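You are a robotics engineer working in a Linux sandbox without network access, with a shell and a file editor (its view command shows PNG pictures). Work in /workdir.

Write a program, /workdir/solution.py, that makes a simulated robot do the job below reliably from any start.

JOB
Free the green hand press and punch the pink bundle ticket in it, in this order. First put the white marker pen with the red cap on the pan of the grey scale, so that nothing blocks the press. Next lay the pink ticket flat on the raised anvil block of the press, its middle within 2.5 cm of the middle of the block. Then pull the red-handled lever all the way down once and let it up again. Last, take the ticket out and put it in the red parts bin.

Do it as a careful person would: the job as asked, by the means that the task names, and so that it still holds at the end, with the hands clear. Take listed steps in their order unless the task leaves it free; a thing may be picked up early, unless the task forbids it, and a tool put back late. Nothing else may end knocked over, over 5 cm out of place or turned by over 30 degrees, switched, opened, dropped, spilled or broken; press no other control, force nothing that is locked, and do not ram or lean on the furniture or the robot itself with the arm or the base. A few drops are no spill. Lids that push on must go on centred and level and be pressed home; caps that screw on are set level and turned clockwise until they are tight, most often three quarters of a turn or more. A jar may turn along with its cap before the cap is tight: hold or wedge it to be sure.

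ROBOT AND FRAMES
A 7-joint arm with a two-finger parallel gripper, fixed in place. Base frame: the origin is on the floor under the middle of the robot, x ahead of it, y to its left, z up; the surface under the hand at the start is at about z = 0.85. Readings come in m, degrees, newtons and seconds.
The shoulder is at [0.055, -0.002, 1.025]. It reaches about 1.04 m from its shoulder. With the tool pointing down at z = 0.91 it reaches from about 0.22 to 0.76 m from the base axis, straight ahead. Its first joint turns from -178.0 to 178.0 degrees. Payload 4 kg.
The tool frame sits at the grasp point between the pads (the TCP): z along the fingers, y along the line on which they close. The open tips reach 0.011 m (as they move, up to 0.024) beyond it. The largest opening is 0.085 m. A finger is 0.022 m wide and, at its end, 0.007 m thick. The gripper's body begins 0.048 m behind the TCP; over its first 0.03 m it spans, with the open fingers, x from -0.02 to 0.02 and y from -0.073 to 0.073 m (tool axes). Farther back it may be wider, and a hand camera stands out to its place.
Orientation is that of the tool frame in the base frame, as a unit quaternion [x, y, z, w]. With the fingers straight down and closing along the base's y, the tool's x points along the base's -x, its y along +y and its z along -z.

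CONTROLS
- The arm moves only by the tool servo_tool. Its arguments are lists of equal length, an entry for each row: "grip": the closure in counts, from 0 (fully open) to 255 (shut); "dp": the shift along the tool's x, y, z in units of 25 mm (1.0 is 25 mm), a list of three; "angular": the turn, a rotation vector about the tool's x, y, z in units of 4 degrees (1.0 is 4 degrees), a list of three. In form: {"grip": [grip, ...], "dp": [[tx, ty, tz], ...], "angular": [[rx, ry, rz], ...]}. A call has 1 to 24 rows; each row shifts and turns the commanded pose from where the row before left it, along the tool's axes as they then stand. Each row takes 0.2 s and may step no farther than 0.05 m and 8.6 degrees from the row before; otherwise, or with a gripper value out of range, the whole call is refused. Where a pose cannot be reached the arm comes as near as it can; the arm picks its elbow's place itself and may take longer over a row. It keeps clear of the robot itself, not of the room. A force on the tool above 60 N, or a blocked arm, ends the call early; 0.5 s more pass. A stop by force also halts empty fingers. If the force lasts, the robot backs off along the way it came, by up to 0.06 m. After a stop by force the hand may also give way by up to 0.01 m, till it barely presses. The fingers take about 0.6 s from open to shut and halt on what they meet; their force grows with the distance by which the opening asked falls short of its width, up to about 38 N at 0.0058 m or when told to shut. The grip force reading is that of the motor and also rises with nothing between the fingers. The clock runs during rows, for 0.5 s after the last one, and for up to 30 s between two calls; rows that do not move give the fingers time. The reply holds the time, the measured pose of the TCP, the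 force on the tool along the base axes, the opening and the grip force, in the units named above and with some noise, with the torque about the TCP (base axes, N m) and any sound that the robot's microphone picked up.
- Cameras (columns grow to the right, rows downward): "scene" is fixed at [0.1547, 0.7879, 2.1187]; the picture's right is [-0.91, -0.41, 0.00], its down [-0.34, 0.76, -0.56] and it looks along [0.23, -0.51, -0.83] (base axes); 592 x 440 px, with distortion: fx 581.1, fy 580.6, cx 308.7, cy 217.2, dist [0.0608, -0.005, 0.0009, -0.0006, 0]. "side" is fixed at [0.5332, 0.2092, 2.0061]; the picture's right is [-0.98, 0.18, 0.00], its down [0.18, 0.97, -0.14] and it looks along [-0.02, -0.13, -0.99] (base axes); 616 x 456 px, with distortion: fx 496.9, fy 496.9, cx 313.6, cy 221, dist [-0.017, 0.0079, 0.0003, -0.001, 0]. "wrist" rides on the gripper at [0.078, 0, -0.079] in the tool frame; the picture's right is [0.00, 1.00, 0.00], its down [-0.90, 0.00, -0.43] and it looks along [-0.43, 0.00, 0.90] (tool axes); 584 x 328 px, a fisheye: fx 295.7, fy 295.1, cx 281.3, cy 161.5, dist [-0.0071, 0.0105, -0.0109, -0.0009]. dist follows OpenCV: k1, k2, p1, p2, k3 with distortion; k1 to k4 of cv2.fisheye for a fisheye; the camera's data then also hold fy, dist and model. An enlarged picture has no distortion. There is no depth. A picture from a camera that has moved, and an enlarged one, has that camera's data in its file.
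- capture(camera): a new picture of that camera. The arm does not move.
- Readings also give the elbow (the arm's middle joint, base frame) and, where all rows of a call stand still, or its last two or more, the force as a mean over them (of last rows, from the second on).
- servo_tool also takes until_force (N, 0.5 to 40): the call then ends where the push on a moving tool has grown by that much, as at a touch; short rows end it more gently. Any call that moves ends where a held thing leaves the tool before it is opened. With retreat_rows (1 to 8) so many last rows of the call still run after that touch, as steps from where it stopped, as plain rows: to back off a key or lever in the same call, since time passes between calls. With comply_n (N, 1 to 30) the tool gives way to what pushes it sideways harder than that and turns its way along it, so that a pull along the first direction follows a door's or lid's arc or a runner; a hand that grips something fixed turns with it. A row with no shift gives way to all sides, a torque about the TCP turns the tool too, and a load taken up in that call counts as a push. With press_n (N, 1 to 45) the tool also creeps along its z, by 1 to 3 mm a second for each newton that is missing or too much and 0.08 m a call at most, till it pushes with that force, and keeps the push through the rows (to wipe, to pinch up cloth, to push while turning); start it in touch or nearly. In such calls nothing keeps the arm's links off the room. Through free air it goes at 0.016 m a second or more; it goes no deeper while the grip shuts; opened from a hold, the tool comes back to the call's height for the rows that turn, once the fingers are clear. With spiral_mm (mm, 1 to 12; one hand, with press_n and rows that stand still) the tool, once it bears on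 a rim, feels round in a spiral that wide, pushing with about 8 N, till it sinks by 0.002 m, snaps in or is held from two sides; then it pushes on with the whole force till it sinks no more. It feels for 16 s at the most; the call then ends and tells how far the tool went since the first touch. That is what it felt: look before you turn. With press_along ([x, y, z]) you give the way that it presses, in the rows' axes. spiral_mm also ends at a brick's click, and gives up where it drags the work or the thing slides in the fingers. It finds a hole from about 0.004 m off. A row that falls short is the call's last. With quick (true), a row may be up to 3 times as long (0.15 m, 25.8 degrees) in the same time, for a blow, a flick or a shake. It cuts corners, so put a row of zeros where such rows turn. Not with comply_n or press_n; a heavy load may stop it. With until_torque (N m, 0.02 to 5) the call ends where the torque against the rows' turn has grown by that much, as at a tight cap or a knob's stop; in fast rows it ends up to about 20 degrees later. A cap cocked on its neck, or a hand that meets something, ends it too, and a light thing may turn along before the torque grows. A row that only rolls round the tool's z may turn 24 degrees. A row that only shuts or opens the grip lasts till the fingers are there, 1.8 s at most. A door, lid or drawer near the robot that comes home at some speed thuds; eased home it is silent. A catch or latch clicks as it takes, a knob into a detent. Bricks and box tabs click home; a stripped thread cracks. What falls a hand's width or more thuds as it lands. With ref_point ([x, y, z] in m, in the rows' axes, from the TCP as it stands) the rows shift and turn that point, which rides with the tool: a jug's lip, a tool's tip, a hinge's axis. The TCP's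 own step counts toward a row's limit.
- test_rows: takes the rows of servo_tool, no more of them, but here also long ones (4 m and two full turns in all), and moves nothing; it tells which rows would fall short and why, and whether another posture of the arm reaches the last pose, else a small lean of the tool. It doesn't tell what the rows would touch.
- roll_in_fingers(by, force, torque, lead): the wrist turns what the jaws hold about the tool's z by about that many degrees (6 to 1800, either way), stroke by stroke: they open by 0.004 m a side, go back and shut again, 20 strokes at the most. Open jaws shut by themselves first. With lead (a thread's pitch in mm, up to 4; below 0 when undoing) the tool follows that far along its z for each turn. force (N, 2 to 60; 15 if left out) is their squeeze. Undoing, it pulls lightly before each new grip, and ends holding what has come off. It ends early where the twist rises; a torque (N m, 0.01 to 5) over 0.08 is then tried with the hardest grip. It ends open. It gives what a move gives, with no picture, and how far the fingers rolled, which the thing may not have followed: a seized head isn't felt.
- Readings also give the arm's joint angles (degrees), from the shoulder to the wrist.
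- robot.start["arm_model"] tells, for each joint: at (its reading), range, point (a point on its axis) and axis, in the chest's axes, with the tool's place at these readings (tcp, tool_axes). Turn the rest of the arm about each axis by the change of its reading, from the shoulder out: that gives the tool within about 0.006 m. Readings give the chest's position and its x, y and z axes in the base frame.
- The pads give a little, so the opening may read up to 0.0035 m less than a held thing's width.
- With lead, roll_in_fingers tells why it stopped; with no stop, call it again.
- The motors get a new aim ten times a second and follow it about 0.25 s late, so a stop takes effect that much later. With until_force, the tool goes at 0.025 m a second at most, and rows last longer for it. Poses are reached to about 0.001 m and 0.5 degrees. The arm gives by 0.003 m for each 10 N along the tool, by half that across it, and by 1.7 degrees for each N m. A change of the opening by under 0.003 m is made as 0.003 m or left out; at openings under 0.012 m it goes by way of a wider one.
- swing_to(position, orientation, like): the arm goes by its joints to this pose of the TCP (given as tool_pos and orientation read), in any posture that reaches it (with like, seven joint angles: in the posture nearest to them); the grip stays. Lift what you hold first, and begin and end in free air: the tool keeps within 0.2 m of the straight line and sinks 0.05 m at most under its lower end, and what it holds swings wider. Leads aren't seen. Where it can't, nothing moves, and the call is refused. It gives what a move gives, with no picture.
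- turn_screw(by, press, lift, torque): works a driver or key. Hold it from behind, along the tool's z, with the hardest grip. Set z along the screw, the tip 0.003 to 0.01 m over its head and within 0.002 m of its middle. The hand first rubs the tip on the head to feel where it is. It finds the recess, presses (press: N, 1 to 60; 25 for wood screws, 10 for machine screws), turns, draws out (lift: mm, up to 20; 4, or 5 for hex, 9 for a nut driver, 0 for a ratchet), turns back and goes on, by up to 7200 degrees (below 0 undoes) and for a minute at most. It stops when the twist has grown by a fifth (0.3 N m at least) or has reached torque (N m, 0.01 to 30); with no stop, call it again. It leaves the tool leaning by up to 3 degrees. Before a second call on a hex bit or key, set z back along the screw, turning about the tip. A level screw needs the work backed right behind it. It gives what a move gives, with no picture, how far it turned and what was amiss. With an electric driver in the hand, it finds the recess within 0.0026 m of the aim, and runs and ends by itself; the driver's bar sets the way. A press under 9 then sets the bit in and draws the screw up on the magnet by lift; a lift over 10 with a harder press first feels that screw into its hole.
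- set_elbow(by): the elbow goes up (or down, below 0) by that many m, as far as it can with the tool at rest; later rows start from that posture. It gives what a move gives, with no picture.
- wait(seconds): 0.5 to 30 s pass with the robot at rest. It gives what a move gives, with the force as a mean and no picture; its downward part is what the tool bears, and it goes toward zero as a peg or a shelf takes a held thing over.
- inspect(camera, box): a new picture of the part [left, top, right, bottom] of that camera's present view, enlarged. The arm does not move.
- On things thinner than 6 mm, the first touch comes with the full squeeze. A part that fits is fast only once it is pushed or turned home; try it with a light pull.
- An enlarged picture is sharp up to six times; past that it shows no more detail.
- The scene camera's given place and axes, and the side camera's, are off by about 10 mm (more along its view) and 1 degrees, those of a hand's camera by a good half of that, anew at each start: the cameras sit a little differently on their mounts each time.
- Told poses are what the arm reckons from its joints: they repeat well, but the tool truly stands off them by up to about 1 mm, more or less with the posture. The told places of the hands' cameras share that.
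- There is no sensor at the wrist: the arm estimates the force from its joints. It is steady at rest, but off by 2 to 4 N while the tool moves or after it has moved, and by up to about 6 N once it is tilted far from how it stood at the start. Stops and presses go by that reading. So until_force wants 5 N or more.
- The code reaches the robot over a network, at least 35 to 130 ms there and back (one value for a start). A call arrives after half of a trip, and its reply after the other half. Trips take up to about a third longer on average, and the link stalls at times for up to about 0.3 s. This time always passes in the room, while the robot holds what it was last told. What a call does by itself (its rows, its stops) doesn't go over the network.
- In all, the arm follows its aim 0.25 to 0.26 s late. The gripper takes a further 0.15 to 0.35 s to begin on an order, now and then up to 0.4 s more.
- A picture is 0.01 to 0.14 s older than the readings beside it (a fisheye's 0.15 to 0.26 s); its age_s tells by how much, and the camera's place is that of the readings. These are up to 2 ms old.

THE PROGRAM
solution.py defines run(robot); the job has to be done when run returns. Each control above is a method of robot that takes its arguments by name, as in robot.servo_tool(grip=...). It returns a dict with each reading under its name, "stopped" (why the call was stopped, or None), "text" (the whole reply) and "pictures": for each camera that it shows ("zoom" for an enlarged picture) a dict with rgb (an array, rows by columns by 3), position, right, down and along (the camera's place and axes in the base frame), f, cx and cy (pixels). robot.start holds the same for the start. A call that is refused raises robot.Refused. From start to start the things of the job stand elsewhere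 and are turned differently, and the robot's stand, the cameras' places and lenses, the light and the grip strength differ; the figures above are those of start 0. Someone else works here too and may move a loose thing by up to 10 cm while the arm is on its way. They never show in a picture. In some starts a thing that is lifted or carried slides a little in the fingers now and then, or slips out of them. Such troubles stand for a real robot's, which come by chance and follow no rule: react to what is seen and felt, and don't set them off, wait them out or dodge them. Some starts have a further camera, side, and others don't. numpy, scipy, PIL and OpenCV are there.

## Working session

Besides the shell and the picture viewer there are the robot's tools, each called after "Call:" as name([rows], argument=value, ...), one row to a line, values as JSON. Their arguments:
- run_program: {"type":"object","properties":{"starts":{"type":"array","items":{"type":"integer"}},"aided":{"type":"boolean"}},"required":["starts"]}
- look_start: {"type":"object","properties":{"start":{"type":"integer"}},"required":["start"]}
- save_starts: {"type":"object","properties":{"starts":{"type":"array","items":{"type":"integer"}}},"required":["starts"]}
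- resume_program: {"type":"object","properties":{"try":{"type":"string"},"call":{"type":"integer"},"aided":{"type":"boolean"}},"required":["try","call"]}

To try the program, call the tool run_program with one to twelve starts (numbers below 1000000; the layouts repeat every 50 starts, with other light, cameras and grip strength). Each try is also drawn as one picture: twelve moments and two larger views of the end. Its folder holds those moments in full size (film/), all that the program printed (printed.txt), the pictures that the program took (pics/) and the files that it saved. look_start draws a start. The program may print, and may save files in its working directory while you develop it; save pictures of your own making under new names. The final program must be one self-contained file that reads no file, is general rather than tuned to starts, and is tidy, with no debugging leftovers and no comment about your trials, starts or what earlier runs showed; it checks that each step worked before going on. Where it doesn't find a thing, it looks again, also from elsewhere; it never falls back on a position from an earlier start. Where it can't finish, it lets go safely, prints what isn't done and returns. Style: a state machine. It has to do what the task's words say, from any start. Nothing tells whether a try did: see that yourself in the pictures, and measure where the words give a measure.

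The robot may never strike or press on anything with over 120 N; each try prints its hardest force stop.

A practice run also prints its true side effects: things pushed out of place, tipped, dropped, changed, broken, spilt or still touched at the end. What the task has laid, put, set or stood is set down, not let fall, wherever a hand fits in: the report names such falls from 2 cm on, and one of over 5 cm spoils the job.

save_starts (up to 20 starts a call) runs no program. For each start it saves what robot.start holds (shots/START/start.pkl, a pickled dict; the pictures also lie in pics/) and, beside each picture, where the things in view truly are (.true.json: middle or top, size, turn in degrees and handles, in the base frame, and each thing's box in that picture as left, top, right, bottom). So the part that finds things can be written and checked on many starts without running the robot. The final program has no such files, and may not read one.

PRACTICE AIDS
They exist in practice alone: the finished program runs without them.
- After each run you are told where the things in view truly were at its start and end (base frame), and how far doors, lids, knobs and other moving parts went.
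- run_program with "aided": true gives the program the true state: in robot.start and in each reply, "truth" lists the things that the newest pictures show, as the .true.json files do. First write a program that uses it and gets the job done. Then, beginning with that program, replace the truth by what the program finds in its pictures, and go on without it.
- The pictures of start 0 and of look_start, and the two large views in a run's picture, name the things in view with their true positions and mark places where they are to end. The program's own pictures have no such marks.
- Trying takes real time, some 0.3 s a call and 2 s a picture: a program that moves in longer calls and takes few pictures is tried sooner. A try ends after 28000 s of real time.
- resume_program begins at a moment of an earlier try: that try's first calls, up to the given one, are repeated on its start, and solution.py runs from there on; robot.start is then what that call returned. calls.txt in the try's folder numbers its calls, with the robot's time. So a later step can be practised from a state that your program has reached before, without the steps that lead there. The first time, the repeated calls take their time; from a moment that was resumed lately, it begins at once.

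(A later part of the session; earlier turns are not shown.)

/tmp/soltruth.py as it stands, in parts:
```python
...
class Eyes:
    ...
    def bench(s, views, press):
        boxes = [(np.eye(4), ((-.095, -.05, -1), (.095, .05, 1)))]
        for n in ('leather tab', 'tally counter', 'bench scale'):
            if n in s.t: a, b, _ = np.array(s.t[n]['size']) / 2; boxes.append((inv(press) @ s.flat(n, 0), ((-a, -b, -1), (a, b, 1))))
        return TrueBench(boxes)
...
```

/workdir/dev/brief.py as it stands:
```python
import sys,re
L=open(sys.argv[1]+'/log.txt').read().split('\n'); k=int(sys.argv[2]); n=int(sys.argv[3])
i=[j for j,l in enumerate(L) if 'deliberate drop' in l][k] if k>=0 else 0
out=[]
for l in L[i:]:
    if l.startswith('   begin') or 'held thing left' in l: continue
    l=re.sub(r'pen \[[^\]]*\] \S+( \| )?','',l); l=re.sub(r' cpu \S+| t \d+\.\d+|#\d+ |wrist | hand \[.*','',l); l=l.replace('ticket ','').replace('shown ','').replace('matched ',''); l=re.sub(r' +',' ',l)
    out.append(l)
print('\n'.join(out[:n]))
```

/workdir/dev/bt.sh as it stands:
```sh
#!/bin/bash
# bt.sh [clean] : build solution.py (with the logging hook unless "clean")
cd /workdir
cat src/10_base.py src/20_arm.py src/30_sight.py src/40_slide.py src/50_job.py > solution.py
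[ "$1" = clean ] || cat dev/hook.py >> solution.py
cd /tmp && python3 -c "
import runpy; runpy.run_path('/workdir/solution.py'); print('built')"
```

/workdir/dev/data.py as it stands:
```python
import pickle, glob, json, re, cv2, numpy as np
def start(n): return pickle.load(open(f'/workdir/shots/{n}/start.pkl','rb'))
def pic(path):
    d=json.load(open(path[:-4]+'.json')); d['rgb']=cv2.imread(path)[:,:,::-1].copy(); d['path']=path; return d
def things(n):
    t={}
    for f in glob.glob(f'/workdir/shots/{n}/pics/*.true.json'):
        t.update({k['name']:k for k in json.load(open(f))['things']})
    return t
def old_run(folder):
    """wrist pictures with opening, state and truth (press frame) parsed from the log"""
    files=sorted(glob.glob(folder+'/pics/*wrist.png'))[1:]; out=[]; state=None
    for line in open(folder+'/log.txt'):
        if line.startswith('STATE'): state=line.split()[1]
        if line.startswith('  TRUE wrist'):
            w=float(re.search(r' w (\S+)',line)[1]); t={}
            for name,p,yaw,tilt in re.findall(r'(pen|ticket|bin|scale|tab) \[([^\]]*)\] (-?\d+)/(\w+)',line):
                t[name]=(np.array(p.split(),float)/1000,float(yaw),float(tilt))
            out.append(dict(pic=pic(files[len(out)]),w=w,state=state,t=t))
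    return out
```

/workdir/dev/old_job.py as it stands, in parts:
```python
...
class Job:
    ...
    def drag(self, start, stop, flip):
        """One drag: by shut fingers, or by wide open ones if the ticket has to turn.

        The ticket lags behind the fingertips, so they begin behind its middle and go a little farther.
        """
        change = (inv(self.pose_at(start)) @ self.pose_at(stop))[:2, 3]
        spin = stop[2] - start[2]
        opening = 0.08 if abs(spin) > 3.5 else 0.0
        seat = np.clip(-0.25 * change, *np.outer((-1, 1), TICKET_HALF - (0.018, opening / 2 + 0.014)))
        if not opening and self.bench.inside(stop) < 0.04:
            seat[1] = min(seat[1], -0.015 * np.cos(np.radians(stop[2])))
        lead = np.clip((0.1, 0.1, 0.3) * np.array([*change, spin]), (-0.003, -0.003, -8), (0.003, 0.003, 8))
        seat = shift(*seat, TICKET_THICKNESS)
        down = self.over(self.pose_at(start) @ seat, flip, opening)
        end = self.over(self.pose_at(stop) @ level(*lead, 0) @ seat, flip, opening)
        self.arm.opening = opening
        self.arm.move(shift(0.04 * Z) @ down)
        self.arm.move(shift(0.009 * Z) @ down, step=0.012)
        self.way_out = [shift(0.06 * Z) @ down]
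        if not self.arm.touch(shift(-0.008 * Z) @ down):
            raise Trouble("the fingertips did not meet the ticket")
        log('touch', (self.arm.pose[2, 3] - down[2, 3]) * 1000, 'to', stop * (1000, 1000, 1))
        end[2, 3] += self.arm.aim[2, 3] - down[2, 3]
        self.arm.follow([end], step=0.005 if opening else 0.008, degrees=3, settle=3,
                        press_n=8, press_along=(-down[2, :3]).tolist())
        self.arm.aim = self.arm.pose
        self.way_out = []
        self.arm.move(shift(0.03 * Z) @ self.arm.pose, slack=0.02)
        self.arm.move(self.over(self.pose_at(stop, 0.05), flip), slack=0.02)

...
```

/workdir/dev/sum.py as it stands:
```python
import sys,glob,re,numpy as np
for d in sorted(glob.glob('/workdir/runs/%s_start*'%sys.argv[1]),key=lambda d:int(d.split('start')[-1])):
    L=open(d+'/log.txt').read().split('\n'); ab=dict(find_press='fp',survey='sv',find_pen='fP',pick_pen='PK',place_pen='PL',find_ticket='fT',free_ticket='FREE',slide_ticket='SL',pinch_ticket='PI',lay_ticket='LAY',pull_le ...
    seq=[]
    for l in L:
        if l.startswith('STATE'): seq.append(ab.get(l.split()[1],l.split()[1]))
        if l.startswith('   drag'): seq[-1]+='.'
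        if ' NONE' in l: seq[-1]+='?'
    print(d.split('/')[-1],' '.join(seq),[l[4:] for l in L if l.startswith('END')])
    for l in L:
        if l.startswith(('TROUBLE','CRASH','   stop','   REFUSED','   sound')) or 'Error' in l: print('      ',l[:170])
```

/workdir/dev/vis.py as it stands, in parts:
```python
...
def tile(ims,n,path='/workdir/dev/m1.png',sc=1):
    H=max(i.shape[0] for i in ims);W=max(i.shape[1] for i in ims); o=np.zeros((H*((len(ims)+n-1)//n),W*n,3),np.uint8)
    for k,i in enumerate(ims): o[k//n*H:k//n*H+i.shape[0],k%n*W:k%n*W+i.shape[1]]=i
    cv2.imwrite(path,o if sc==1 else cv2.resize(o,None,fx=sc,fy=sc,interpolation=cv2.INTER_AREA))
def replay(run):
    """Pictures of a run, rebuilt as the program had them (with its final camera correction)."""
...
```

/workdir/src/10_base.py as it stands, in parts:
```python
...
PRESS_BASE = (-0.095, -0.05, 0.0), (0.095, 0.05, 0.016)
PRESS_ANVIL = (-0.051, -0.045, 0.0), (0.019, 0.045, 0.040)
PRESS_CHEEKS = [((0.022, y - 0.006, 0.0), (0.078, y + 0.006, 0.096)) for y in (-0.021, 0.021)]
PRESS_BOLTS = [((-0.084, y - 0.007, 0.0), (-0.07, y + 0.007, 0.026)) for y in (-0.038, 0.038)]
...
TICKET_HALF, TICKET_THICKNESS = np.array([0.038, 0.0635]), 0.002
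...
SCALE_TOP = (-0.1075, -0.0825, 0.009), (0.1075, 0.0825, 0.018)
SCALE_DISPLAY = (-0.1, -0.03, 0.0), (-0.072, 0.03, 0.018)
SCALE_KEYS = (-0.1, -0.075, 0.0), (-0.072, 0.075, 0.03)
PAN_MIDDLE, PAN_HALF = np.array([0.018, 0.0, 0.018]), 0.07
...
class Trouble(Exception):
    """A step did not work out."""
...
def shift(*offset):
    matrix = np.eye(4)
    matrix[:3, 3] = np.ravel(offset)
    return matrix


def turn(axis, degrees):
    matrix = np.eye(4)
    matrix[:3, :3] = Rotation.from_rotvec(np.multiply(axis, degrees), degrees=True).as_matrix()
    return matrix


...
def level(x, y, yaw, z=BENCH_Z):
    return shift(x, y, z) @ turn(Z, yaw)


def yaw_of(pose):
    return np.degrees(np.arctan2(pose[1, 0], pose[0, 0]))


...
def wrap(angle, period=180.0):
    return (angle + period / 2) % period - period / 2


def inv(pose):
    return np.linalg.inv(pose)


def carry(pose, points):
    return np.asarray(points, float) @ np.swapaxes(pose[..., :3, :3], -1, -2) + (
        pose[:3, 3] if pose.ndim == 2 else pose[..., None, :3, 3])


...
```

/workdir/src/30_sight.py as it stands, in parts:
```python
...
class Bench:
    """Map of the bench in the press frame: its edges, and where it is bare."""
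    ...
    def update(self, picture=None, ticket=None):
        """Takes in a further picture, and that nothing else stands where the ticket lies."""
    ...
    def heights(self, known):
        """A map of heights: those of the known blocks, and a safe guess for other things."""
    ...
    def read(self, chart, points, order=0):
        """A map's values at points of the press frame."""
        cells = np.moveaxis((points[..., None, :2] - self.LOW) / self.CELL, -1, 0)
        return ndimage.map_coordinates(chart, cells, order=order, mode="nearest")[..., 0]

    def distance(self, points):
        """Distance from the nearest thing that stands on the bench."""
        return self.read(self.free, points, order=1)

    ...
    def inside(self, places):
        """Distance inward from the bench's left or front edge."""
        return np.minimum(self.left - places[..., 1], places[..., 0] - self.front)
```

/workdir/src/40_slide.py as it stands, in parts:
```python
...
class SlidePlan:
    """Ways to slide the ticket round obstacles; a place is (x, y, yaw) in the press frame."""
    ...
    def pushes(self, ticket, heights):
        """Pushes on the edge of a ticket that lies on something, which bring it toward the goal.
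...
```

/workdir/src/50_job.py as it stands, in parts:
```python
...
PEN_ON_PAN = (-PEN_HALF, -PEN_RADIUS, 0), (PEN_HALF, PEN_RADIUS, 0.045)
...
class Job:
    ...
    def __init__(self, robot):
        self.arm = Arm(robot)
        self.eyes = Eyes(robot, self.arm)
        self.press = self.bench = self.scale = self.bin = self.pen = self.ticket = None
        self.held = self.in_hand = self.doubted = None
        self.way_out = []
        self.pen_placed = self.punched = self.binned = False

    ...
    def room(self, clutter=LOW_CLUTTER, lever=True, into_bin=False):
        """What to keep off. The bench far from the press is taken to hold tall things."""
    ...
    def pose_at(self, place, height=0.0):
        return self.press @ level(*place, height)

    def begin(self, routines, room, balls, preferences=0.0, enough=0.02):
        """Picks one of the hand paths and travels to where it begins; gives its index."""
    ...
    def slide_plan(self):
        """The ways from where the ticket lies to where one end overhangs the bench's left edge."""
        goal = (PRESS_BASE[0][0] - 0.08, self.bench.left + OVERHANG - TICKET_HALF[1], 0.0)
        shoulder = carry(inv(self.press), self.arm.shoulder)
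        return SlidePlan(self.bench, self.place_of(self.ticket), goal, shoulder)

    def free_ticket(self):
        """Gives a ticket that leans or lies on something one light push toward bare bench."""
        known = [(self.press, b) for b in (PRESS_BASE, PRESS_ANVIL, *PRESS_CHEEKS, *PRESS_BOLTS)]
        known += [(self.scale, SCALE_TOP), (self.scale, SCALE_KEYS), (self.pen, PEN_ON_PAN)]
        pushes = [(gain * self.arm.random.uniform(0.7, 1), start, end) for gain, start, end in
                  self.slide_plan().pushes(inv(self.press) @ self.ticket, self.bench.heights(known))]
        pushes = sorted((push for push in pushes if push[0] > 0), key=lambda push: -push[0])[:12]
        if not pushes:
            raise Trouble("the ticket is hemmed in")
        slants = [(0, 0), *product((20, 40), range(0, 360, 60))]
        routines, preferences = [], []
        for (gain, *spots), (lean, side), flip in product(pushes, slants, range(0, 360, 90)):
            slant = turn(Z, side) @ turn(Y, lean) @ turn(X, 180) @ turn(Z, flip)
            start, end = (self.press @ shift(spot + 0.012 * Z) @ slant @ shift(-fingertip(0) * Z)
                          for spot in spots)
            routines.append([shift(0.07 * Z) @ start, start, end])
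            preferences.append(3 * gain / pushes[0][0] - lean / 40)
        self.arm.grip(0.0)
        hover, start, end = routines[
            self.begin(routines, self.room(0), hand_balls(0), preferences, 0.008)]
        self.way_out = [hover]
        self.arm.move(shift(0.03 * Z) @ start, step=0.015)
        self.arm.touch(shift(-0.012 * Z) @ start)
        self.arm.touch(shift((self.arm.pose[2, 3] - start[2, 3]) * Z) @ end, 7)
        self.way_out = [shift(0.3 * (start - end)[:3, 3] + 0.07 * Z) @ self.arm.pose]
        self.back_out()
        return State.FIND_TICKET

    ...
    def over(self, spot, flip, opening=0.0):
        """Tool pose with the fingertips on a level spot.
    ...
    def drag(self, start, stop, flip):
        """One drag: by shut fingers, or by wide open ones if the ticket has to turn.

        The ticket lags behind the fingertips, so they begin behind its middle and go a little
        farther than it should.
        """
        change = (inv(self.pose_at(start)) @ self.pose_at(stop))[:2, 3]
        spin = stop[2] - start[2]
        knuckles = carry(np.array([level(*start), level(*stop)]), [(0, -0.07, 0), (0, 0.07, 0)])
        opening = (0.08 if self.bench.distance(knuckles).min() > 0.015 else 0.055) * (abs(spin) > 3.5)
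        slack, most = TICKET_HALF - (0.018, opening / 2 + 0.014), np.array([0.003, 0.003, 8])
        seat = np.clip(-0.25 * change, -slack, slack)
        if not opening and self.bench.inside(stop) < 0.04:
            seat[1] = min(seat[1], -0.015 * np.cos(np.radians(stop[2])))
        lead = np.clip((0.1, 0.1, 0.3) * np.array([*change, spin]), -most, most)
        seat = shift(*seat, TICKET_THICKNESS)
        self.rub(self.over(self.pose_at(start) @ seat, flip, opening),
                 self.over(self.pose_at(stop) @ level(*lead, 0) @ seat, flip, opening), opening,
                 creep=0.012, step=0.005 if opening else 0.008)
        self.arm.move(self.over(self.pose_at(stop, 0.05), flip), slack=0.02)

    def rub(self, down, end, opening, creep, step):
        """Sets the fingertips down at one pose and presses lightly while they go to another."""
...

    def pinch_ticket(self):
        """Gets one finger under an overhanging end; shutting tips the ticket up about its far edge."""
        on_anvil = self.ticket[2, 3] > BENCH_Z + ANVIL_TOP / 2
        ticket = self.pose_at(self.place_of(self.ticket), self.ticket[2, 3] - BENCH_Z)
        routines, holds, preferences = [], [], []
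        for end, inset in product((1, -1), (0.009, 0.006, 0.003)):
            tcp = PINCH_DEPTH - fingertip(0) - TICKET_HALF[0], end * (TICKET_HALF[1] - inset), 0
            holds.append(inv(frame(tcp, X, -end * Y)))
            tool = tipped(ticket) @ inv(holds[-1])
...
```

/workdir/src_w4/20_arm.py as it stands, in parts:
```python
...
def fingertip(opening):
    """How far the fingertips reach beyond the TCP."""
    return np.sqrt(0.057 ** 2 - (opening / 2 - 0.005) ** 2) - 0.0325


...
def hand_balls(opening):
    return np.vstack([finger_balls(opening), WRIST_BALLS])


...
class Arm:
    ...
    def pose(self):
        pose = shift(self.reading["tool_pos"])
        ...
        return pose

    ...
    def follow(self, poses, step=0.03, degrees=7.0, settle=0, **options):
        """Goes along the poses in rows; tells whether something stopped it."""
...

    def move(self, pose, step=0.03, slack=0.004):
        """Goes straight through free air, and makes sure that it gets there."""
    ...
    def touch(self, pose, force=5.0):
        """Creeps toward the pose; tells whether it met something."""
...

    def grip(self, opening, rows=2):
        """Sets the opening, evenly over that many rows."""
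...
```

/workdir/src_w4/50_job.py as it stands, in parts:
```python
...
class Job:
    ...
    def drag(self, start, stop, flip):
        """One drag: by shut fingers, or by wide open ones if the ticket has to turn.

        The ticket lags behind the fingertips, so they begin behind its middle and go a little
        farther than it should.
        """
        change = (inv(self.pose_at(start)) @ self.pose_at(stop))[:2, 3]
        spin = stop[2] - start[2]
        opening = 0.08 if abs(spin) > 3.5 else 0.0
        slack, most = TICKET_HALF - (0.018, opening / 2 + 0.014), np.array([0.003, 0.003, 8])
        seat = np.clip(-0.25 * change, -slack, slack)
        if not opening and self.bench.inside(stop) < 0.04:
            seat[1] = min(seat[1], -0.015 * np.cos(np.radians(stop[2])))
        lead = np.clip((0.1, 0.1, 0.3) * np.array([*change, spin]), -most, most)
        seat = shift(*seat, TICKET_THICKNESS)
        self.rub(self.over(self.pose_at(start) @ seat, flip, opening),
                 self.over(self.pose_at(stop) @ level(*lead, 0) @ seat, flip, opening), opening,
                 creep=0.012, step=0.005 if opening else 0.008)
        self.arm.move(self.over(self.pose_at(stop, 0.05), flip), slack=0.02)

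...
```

```bash
cd /workdir; python3 dev/sum.py 020 | grep -v "held thing\|thud\|deliberate\|hemmed" | cut -c1-420; python3 dev/brief.py runs/020_start25 1 9; grep -B6 -A3 "60 N" runs/020_start20/log.txt | cut -c1-150; grep -B8 -A8 "slipped out" runs/020_start16/log.txt | cut -c1-150
```

```text
020_start14 fp sv PK PL fT SL.. PI LAY REC fT SL. PI LAY fT LV fT PI BIN REC fT SL......... PI BIN REC fT SL........... PI BIN fT fP ['t 587.1 calls 382 cpu 25 True True True']
020_start16 fp sv PK PL fT SL. PI LAY REC fT FREE fT SL.. PI LAY fT LV fT PI REC fT SL.. PI BIN REC fT FREE REC fT FREE fT SL.................. PI BIN REC fT SL.............. PI BIN fT fP ['t 844.7 calls 551 cpu 35 True True True']
          REFUSED 136 swing_to it found no way there; nothing moved
       TROUBLE pinch_ticket what the hand held slipped out of the fingers
020_start20 fp sv PK PL fT SL................. PI LAY REC fT FREE fT SL.. PI LAY fT LV fT PI BIN REC fT FREE fT FREE fT SL........... PI BIN REC fT FREE fT FREE fT FREE fT SL.................... PI BIN fT fP ['t 1010.4 calls 678 cpu 44 True True True']
          stop 614 stopped in row 11: the force on the tool passed its limit at 60 N (the readings are from after the stop); the commanded pose is now the measured one
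020_start21 fp sv PK PL fT SL. PI LAY REC fT PI LAY fT LV fT PI BIN REC fT FREE fT SL.................. PI BIN REC fT SL.. PI BIN fT fP ['t 636.3 calls 383 cpu 28 True True True']
020_start22 fp sv PK PL fT SL. PI LAY REC fT FREE fT SL. PI LAY fT LV fT PI BIN REC fT FREE fT FREE fT FREE fT FREE fT SL.......... PI BIN REC fT SL.......... PI BIN fT fP ['t 756.8 calls 449 cpu 37 True True True']
          REFUSED 326 swing_to it found no way there; nothing moved
020_start23 fp? sv? PK PL fT SL.. PI LAY REC fT FREE fT FREE fT SL. PI LAY fT LV fT PI BIN REC fT FREE fT FREE fT FREE fT FREE fT FREE fT FREE fT FREE fT FREE fT FREE fT FREE fT FREE fT FREE fT FREE fT FREE fT FREE fT FREE fT FREE fT FREE fT FREE fT FREE fT FREE fT FREE fT FREE fT FREE fT SL......... PI BIN REC fT SL........ PI BIN fT fP ['t 1262.2 calls 678 cpu 112 True True True']
          REFUSED 574 swing_to it found no way there; nothing moved
020_start24 fp sv PK PL fT SL. PI LAY REC fT FREE fT FREE fT SL. PI LAY fT LV fT PI BIN REC fT FREE fT FREE fT FREE fT SL... PI BIN REC fT FREE fT FREE fT FREE fT SL.... PI BIN fT fP ['t 713.0 calls 364 cpu 40 True True True']
020_start25 fp sv PK PL fT? SL.. PI LAY REC fT FREE fT SL.. PI LAY fT LV fT PI BIN REC fT FREE REC fT FREE REC fT FREE REC fT FREE REC fT FREE REC fT FREE REC fT FREE REC fT GIVEUP ['t 413.8 calls 234 cpu 35 True True False']
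TROUBLE deliberate drop at [-172.3 -295.6] 0.12 40
STATE recover call 185
STATE find_call 186
 pic 190 t 361.1 [-166 -281 19] 31/0
 find 1.0 0.941 at [-169 -284 20] yaw 122 tilt 1 ERR [-0.9 4.2 1. 0.5]
 pic 192 t 362.8 [-166 -281 19] 31/0
 find 1.0 0.966 at [-169 -284 18] yaw 122 tilt 1 ERR [-0.8 4.2 -1.4 0.4]
STATE free_call 192
 plan
   touch 605 True left 8.7 F [1.3 1.3 2.5]
   stop 607 stopped in row 2: the held thing left the tool; the commanded pose is now the measured one
   drag 609 [-164.7  -65.2   61. ] -> [-195.   -25.5   52.5]
  pic 610 #691 wrist t 906.0 pen [-153 -363   26] -44/54 | ticket [-190  -27    1] 140/0
   fit ticket shown 0.962 matched 1.0 at [-191  -27    1] yaw 50 tilt 0 ERR [ 0.4 -0.2  0.  -0.1]
   touch 613 True left 8.7 F [2.3 1.7 2.6]
   stop 614 stopped in row 11: the force on the tool passed its limit at 60 N (the readings are from after the stop); the commanded pose is now the me
   drag 616 [-190.6  -26.9   49.9] -> [-195.   -20.5   30. ]
  pic 617 #699 wrist t 914.2 pen [-153 -363   26] -44/54 | ticket [-193  -25    1] 130/0
   fit ticket shown 1.0 matched 1.0 at [-193  -25    1] yaw 40 tilt 0 ERR [0.1 0.  0.  0.4]
   find ticket shown 1.0 matched 0.981 at [-22  12  36] yaw 180 tilt 0 ERR [-3.3 -1.1 -5.3 -0.4] cpu 0.3
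   fit ticket shown 1.0 matched 0.962 at [-26  12  41] yaw 180 tilt 0 ERR [ 1.1 -1.   0.  -0.3]
STATE pinch_ticket call 157 t 281.4
   begin 160 2 of 6 q [-10  59   0  65  83  74 148] cpu 0.4
  pic 161 #185 wrist t 288.9 pen [-150 -359   27] -45/18 | ticket [-25  11  41] 90/0
   fit ticket shown 0.625 matched 1.0 at [-27  11  41] yaw 0 tilt 0 ERR [ 1.4  0.3  0.  -0.1]
   closed 165 0.002
   stop 168 stopped in row 6: the held thing left the tool; the commanded pose is now the measured one
TROUBLE pinch_ticket what the hand held slipped out of the fingers
STATE recover call 168 t 301.9
STATE find_ticket call 169 t 303.4
   begin 174 5 of 104 q [-31  25   2  75   6  56 -16] cpu 0.4
  pic 175 #200 wrist t 316.4 pen [-150 -359   27] -45/18 | ticket [-140   10    1] 83/0
   find ticket shown 1.0 matched 1.0 at [-139   11   -3] yaw 173 tilt 1 ERR [-1.  -1.4 -3.9 -0.3] cpu 0.1
   fit ticket shown 1.0 matched 1.0 at [-139   11    1] yaw 173 tilt 0 ERR [-0.7 -1.5  0.  -0.4]
STATE slide_ticket call 175 t 316.4
   plan cpu 0.4
```

```bash
cd /workdir && python3 dev/brief.py runs/020_start20 -1 130 | grep "drag" | head -18; python3 dev/brief.py runs/020_start23 1 400 | grep "go \|pic\|touch" | awk '{printf "%s", $0; if ($1=="touch" && prev=="go2") print ""; if ($1=="go") {prev=(prev=="go1")?"go2":"go1"} }' | sed -e 's/ pic [0-9]* t [0-9.]*//g' -e 's/F \[[^]]*\]//g' -e 's/touch [0-9]* //g' | cut -c1-190 | head -26; ls runs/020_start20/map*
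```

```text
 drag 58 [ -94.1 -113. 0.4] -> [ -90. -135.5 0. ]
 drag 66 [ -88.6 -133.3 0.3] -> [ -90. -135.5 22.5]
 drag 74 [ -89.8 -134.1 0.7] -> [ -90. -135.5 22.5]
 drag 82 [ -91.5 -134.6 1.8] -> [ -90. -135.5 22.5]
 drag 90 [ -90.9 -135.8 2.5] -> [ -90. -135.5 22.5]
 drag 98 [ -92.3 -134.3 3.2] -> [ -90. -135.5 22.5]
 drag 106 [ -90.5 -135.2 3.5] -> [ -90. -135.5 22.5]
 drag 114 [ -91. -136.4 4. ] -> [ -90. -135.5 22.5]
 drag 122 [ -90.3 -136.3 4.4] -> [ -90. -135.5 22.5]
 drag 130 [ -90.3 -136.6 4.9] -> [ -90. -135.5 22.5]
 drag 138 [ -90.9 -136.5 15.3] -> [ -90. -135.5 30. ]
 drag 146 [ -90.5 -135.5 25.9] -> [-100. -120.5 37.5]
 drag 154 [ -96.7 -122.6 37.6] -> [-130. -80.5 37.5]
 drag 162 [-129.7 -81.4 38.1] -> [-155. -50.5 37.5]
 drag 170 [-154.9 -49.7 38.5] -> [-185. -20.5 15. ]
 drag 178 [-180.6 -24.3 12. ] -> [-180. 24.5 0. ]
 drag 186 [-177. 18.8 -2.8] -> [-175. 99.5 0. ]
 [-170 -323 34] 7/13 [-170 -323 34] 7/13 go [ -81 -340 57] [ -81 -339 15] lean 20 True left 13.5  go [ -81 -339 28] [-140 -330 28] lean 20 False left 1.4 
 [-186 -318 32] 5/12 [-186 -318 32] 5/12 go [ -99 -331 57] [ -99 -331 15] lean 0 False left 2.5  go [ -99 -331 18] [-157 -318 18] lean 0 True left 57.7 
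 [-186 -318 32] 5/12 [-186 -318 32] 5/12 go [-100 -312 56] [-100 -312 15] lean 0 True left 2.5  go [-100 -312 18] [-187 -289 18] lean 0 False left 2.3 
 [-257 -279 19] 5/0 [-257 -279 19] 5/0 [-257 -279 19] 5/0 go [-221 -336 57] [-221 -336 15] lean 0 True left 19.5  go [-220 -335 34] [-228 -245 34] lean 0 False left 1.7 
 [-257 -279 19] 5/0 [-257 -279 19] 5/0 go [-220 -336 57] [-220 -336 15] lean 0 True left 19.3  go [-220 -335 34] [-225 -275 34] lean 0 False left 1.3 
 [-257 -279 19] 5/0 [-257 -279 19] 5/0 go [-221 -335 57] [-220 -336 15] lean 0 True left 19.4  go [-220 -335 34] [-225 -275 34] lean 0 False left 1.4 
 [-257 -279 19] 5/0 [-257 -279 19] 5/0 go [-221 -335 57] [-221 -335 15] lean 0 True left 19.3  go [-220 -335 34] [-228 -244 34] lean 0 False left 1.9 
 [-257 -279 19] 5/0 [-257 -279 19] 5/0 go [-220 -335 57] [-221 -335 15] lean 0 True left 19.5  go [-220 -335 35] [-228 -245 35] lean 0 False left 1.4 
 [-257 -279 19] 5/0 [-257 -279 19] 5/0 go [-221 -335 56] [-220 -335 15] lean 0 True left 19.3  go [-220 -335 34] [-228 -244 34] lean 0 False left 2.1 
 [-257 -279 19] 5/0 [-257 -279 19] 5/0 go [-220 -335 57] [-221 -335 15] lean 0 True left 19.5  go [-220 -335 35] [-228 -244 35] lean 0 False left 1.7 
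 [-257 -279 19] 5/0 [-257 -279 19] 5/0 go [-220 -336 57] [-220 -336 15] lean 0 True left 19.3  go [-221 -335 34] [-228 -245 34] lean 0 False left 1.6 
 [-257 -279 19] 5/0 [-257 -279 19] 5/0 go [-221 -335 58] [-221 -335 15] lean 0 True left 19.3  go [-220 -335 34] [-228 -244 34] lean 0 False left 1.0 
 [-257 -279 19] 5/0 [-257 -279 19] 5/0 go [-220 -335 57] [-221 -336 15] lean 0 True left 19.5  go [-219 -335 34] [-226 -275 34] lean 0 False left 0.8 
 [-257 -279 19] 5/0 [-257 -279 19] 5/0 go [-221 -336 57] [-221 -335 15] lean 0 True left 19.4  go [-220 -335 34] [-228 -245 34] lean 0 False left 1.0 
 [-257 -279 19] 5/0 [-257 -279 19] 5/0 go [-221 -335 57] [-221 -335 15] lean 0 True left 19.4  go [-221 -335 34] [-226 -274 34] lean 0 False left 1.3 
 [-257 -279 19] 5/0 [-257 -279 19] 5/0 go [-220 -336 57] [-220 -336 15] lean 0 True left 19.3  go [-220 -336 34] [-225 -275 34] lean 0 False left 1.2 
 [-257 -279 19] 5/0 [-257 -279 19] 5/0 go [-220 -336 57] [-221 -336 15] lean 0 True left 19.4  go [-220 -336 34] [-228 -245 34] lean 0 False left 1.9 
 [-257 -279 19] 5/0 [-257 -279 19] 5/0 go [-221 -335 57] [-221 -335 15] lean 0 True left 19.4  go [-221 -335 34] [-228 -244 34] lean 0 False left 1.6 
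 [-257 -279 19] 5/0 [-257 -279 19] 5/0 go [-221 -336 57] [-220 -336 15] lean 0 True left 19.4  go [-220 -336 34] [-228 -245 34] lean 0 False left 1.3 
 [-257 -279 19] 5/0 [-257 -279 19] 5/0 go [-221 -336 57] [-221 -335 15] lean 0 True left 19.4  go [-220 -336 34] [-225 -275 34] lean 0 False left 0.7 
 [-257 -279 19] 5/0 [-257 -279 19] 5/0 go [-221 -335 57] [-221 -335 15] lean 0 True left 19.3  go [-220 -335 34] [-228 -245 34] lean 0 False left 1.6 
 [-257 -279 19] 5/0 [-257 -279 19] 5/0 go [-220 -335 57] [-221 -335 15] lean 0 True left 19.3  go [-220 -335 34] [-228 -244 34] lean 0 False left 2.0 
 [-258 -278 19] 5/0 [-258 -278 19] 5/0 go [-283 -340 57] [-284 -340 15] lean 20 False left 1.4  go [-283 -340 16] [-292 -250 15] lean 20 True left 64.6 
 [-252 -259 13] -0/21 [-252 -259 13] -0/21 go [-168 -288 57] [-168 -288 15] lean 0 True left 2.8  go [-168 -288 18] [-225 -271 18] lean 0 False left 1.8 
 [-270 -238 1] 1/0 [-270 -238 1] 1/0 [-270 -238 1] 1/0 True left 7.9 
 [-286 -117 1] -1/0 True left 8.1 
runs/020_start20/map216.png
runs/020_start20/map225.png
runs/020_start20/map309.png
runs/020_start20/map321.png
runs/020_start20/map333.png
runs/020_start20/map449.png
runs/020_start20/map462.png
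runs/020_start20/map475.png
runs/020_start20/map48.png
runs/020_start20/map484.png
```

```bash
cd /workdir && cat > /tmp/p1.py <<'EOF'
exec(open('/workdir/dev/vis.py').read())
run='/workdir/runs/020_start25'
P=replay(run); press=P[0].press
sv=[p for p in P if p.k['state']=='survey' and p.k['cam']=='wrist']
b=Bench(press,sv[:3]); b.update(sv[-1])
ft=[p for p in P if p.k['state']=='find_ticket' and p.k['cam']=='wrist']
b.update(ft[1],ft[1].true['ticket'])
p=ft[-1]; T=p.true
known=[(press,k) for k in (PRESS_BASE,PRESS_ANVIL,*PRESS_CHEEKS,*PRESS_BOLTS)]+[(T['scale'],SCALE_TOP),(T['scale'],SCALE_KEYS),(T['pen'],PEN_ON_PAN)]
H=b.heights(known)
tk=inv(press)@T['ticket']; place=np.array([*tk[:2,3],wrap(yaw_of(tk))])
plan=SlidePlan(b,place,(-0.175,0.1,0),carry(inv(press),np.array([0.055,0,1.025])))
L=list(plan.pushes(tk,H)); print(len(L))
im=cv2.cvtColor(np.uint8(H*3000),cv2.COLOR_GRAY2BGR); im=cv2.resize(im,None,fx=3,fy=3,interpolation=cv2.INTER_NEAREST)
px=lambda q:tuple(int(v) for v in (((q[:2]-b.LOW)/b.CELL+0.5)*3)[::-1])
c=carry(tk,[(*TICKET_HALF*s,0) for s in ((1,1),(1,-1),(-1,-1),(-1,1))]); cv2.polylines(im,[np.array([px(q) for q in c])],True,(255,0,255),1)
for g,a,e in L: cv2.arrowedLine(im,px(a),px(e),(0,255,0) if g>0 else (0,0,255),1); print(round(g),end=' ')
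im=np.ascontiguousarray(im[200:800,600:1300][::-1,::-1])
tile([im,p.rgb[...,::-1]],2)
EOF
python3 /tmp/p1.py
```

```text
1
-153 
```

View /workdir/dev/m1.png

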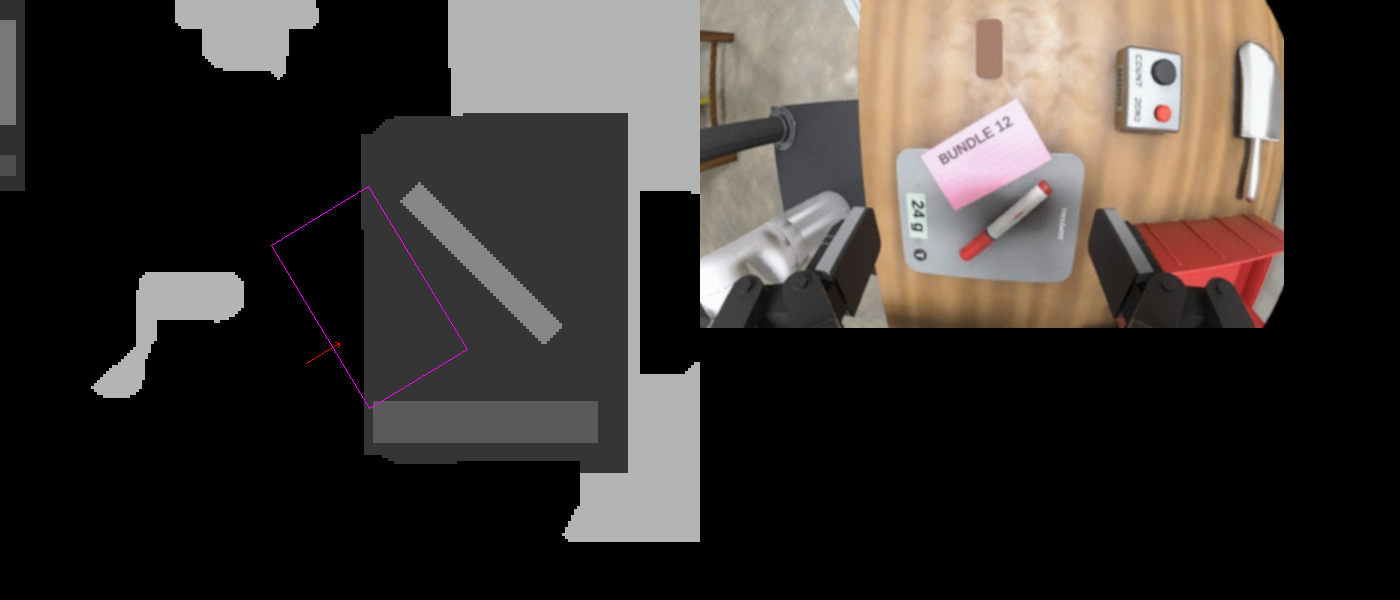

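```bash
cd /workdir && python3 - <<'EOF'
p='src/10_base.py'; s=open(p).read()
s=s.replace("SCALE_KEYS = (-0.1, -0.075, 0.0), (-0.072, 0.075, 0.03)","SCALE_KEY = (-0.096, -0.065, 0.0), (-0.076, -0.045, 0.03)")
open(p,'w').write(s)
p='src/50_job.py'; s=open(p).read()
s=s.replace("SCALE_KEYS","SCALE_KEY")
a=s.index("        pushes = [(gain * self.arm"); b=s.index("        self.way_out = [shift(0.3 * (start - end)")
s=s[:a]+'''        pushes = self.slide_plan().pushes(inv(self.press) @ self.ticket, self.bench.heights(known))
        pushes = sorted(((gain / 200 - 2 * sum(np.linalg.norm(start - spot) < 0.015
                                               for spot in self.pushed_at), start, end)
                         for gain, start, end in pushes), key=lambda push: -push[0])[:12]
        if not pushes:
            raise Trouble("the ticket is hemmed in")
        slants = [(0, 0), *product((20, 40), range(0, 360, 60))]
        routines, spots, preferences = [], [], []
        for (merit, *way), (lean, side), flip in product(pushes, slants, range(0, 360, 90)):
            slant = turn(Z, side) @ turn(Y, lean) @ turn(X, 180) @ turn(Z, flip)
            start, end = (self.press @ shift(spot + 0.012 * Z) @ slant @ shift(-fingertip(0) * Z)
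                          for spot in way)
            routines.append([shift(0.07 * Z) @ start, start, end])
            spots.append(way[0])
            preferences.append(merit - lean / 40)
        self.arm.grip(0.0)
        index = self.begin(routines, self.room(0), hand_balls(0), preferences, 0.008)
        hover, start, end = routines[index]
        self.pushed_at.append(spots[index])
        self.way_out = [hover]
        self.arm.move(shift(0.03 * Z) @ start, step=0.015)
        self.arm.touch(shift(-0.012 * Z) @ start)
        self.arm.touch(shift((self.arm.pose[2, 3] - start[2, 3]) * Z) @ end, 7)
'''+s[b:]
s=s.replace("        self.way_out = []\n        self.pen_placed","        self.way_out, self.pushed_at = [], []\n        self.pen_placed")
a=s.index("        knuckles = carry("); b=s.index("        lead = np.clip(")
s=s[:a]+'''        opening = 0.08 if abs(spin) > 3.5 else 0.0
        slack, most = TICKET_HALF - (0.018, opening / 2 + 0.014), np.array([0.003, 0.003, 8])
        seat = -0.25 * change
        if opening:
            knuckles = carry(np.array([level(*start), level(*stop)]), [-0.074 * Y, 0.074 * Y])
            right, left = self.bench.distance(knuckles).min(axis=0) - 0.012
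            seat[1] = np.median([-right, seat[1], left])
        elif self.bench.inside(stop) < 0.04:
            seat[1] = min(seat[1], -0.015 * np.cos(np.radians(stop[2])))
'''+s[b:]
s=s.replace("        seat = shift(*seat, TICKET_THICKNESS)\n","        seat = shift(*np.clip(seat, -slack, slack), TICKET_THICKNESS)\n")
s=s.replace("        farther than it should.\n","        farther than it should. Open fingers sit so that their knuckles keep off things.\n")
# rub() has only one caller now
a=s.index("        self.rub(self.over("); b=s.index("    def pinch_ticket")
s=s[:a]+'''        down = self.over(self.pose_at(start) @ seat, flip, opening)
        end = self.over(self.pose_at(stop) @ level(*lead, 0) @ seat, flip, opening)
        self.arm.opening = opening
        self.arm.move(shift(0.04 * Z) @ down)
        self.way_out = [shift(0.06 * Z) @ down]
        self.arm.move(shift(0.012 * Z) @ down, step=0.012)
        if not self.arm.touch(shift(-0.008 * Z) @ down):
            raise Trouble("the fingertips did not meet the ticket")
        end = shift((self.arm.aim[2, 3] - down[2, 3]) * Z) @ end
        self.arm.follow([end], step=0.005 if opening else 0.008, degrees=3, settle=3,
                        press_n=8, press_along=(-down[2, :3]).tolist())
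        self.arm.aim, self.way_out = self.arm.pose, []
        self.arm.move(shift(0.032 * Z) @ self.arm.pose, slack=0.02)
        self.arm.move(self.over(self.pose_at(stop, 0.05), flip), slack=0.02)

'''+s[b:]
open(p,'w').write(s)
EOF
dev/bt.sh; python3 - <<'EOF'
import cv2,glob,numpy as np
ims=[]
for d in sorted(glob.glob('/workdir/runs/020_start*')):
    M=sorted(glob.glob(d+'/map*.png'),key=lambda s:int(s.split('map')[-1][:-4]))
    for m in (M[0],M[-1]):
        im=cv2.imread(m)[100:390,100:440].copy(); cv2.putText(im,d.split('/')[-1]+' '+m.split('/')[-1],(5,280),0,0.6,(0,0,255),2); ims.append(im)
cv2.imwrite('/workdir/dev/m1.png',cv2.resize(np.vstack([np.hstack(ims[i:i+4]) for i in range(0,16,4)]),None,fx=0.7,fy=0.7,interpolation=cv2.INTER_AREA))
EOF
```

```text
built
```

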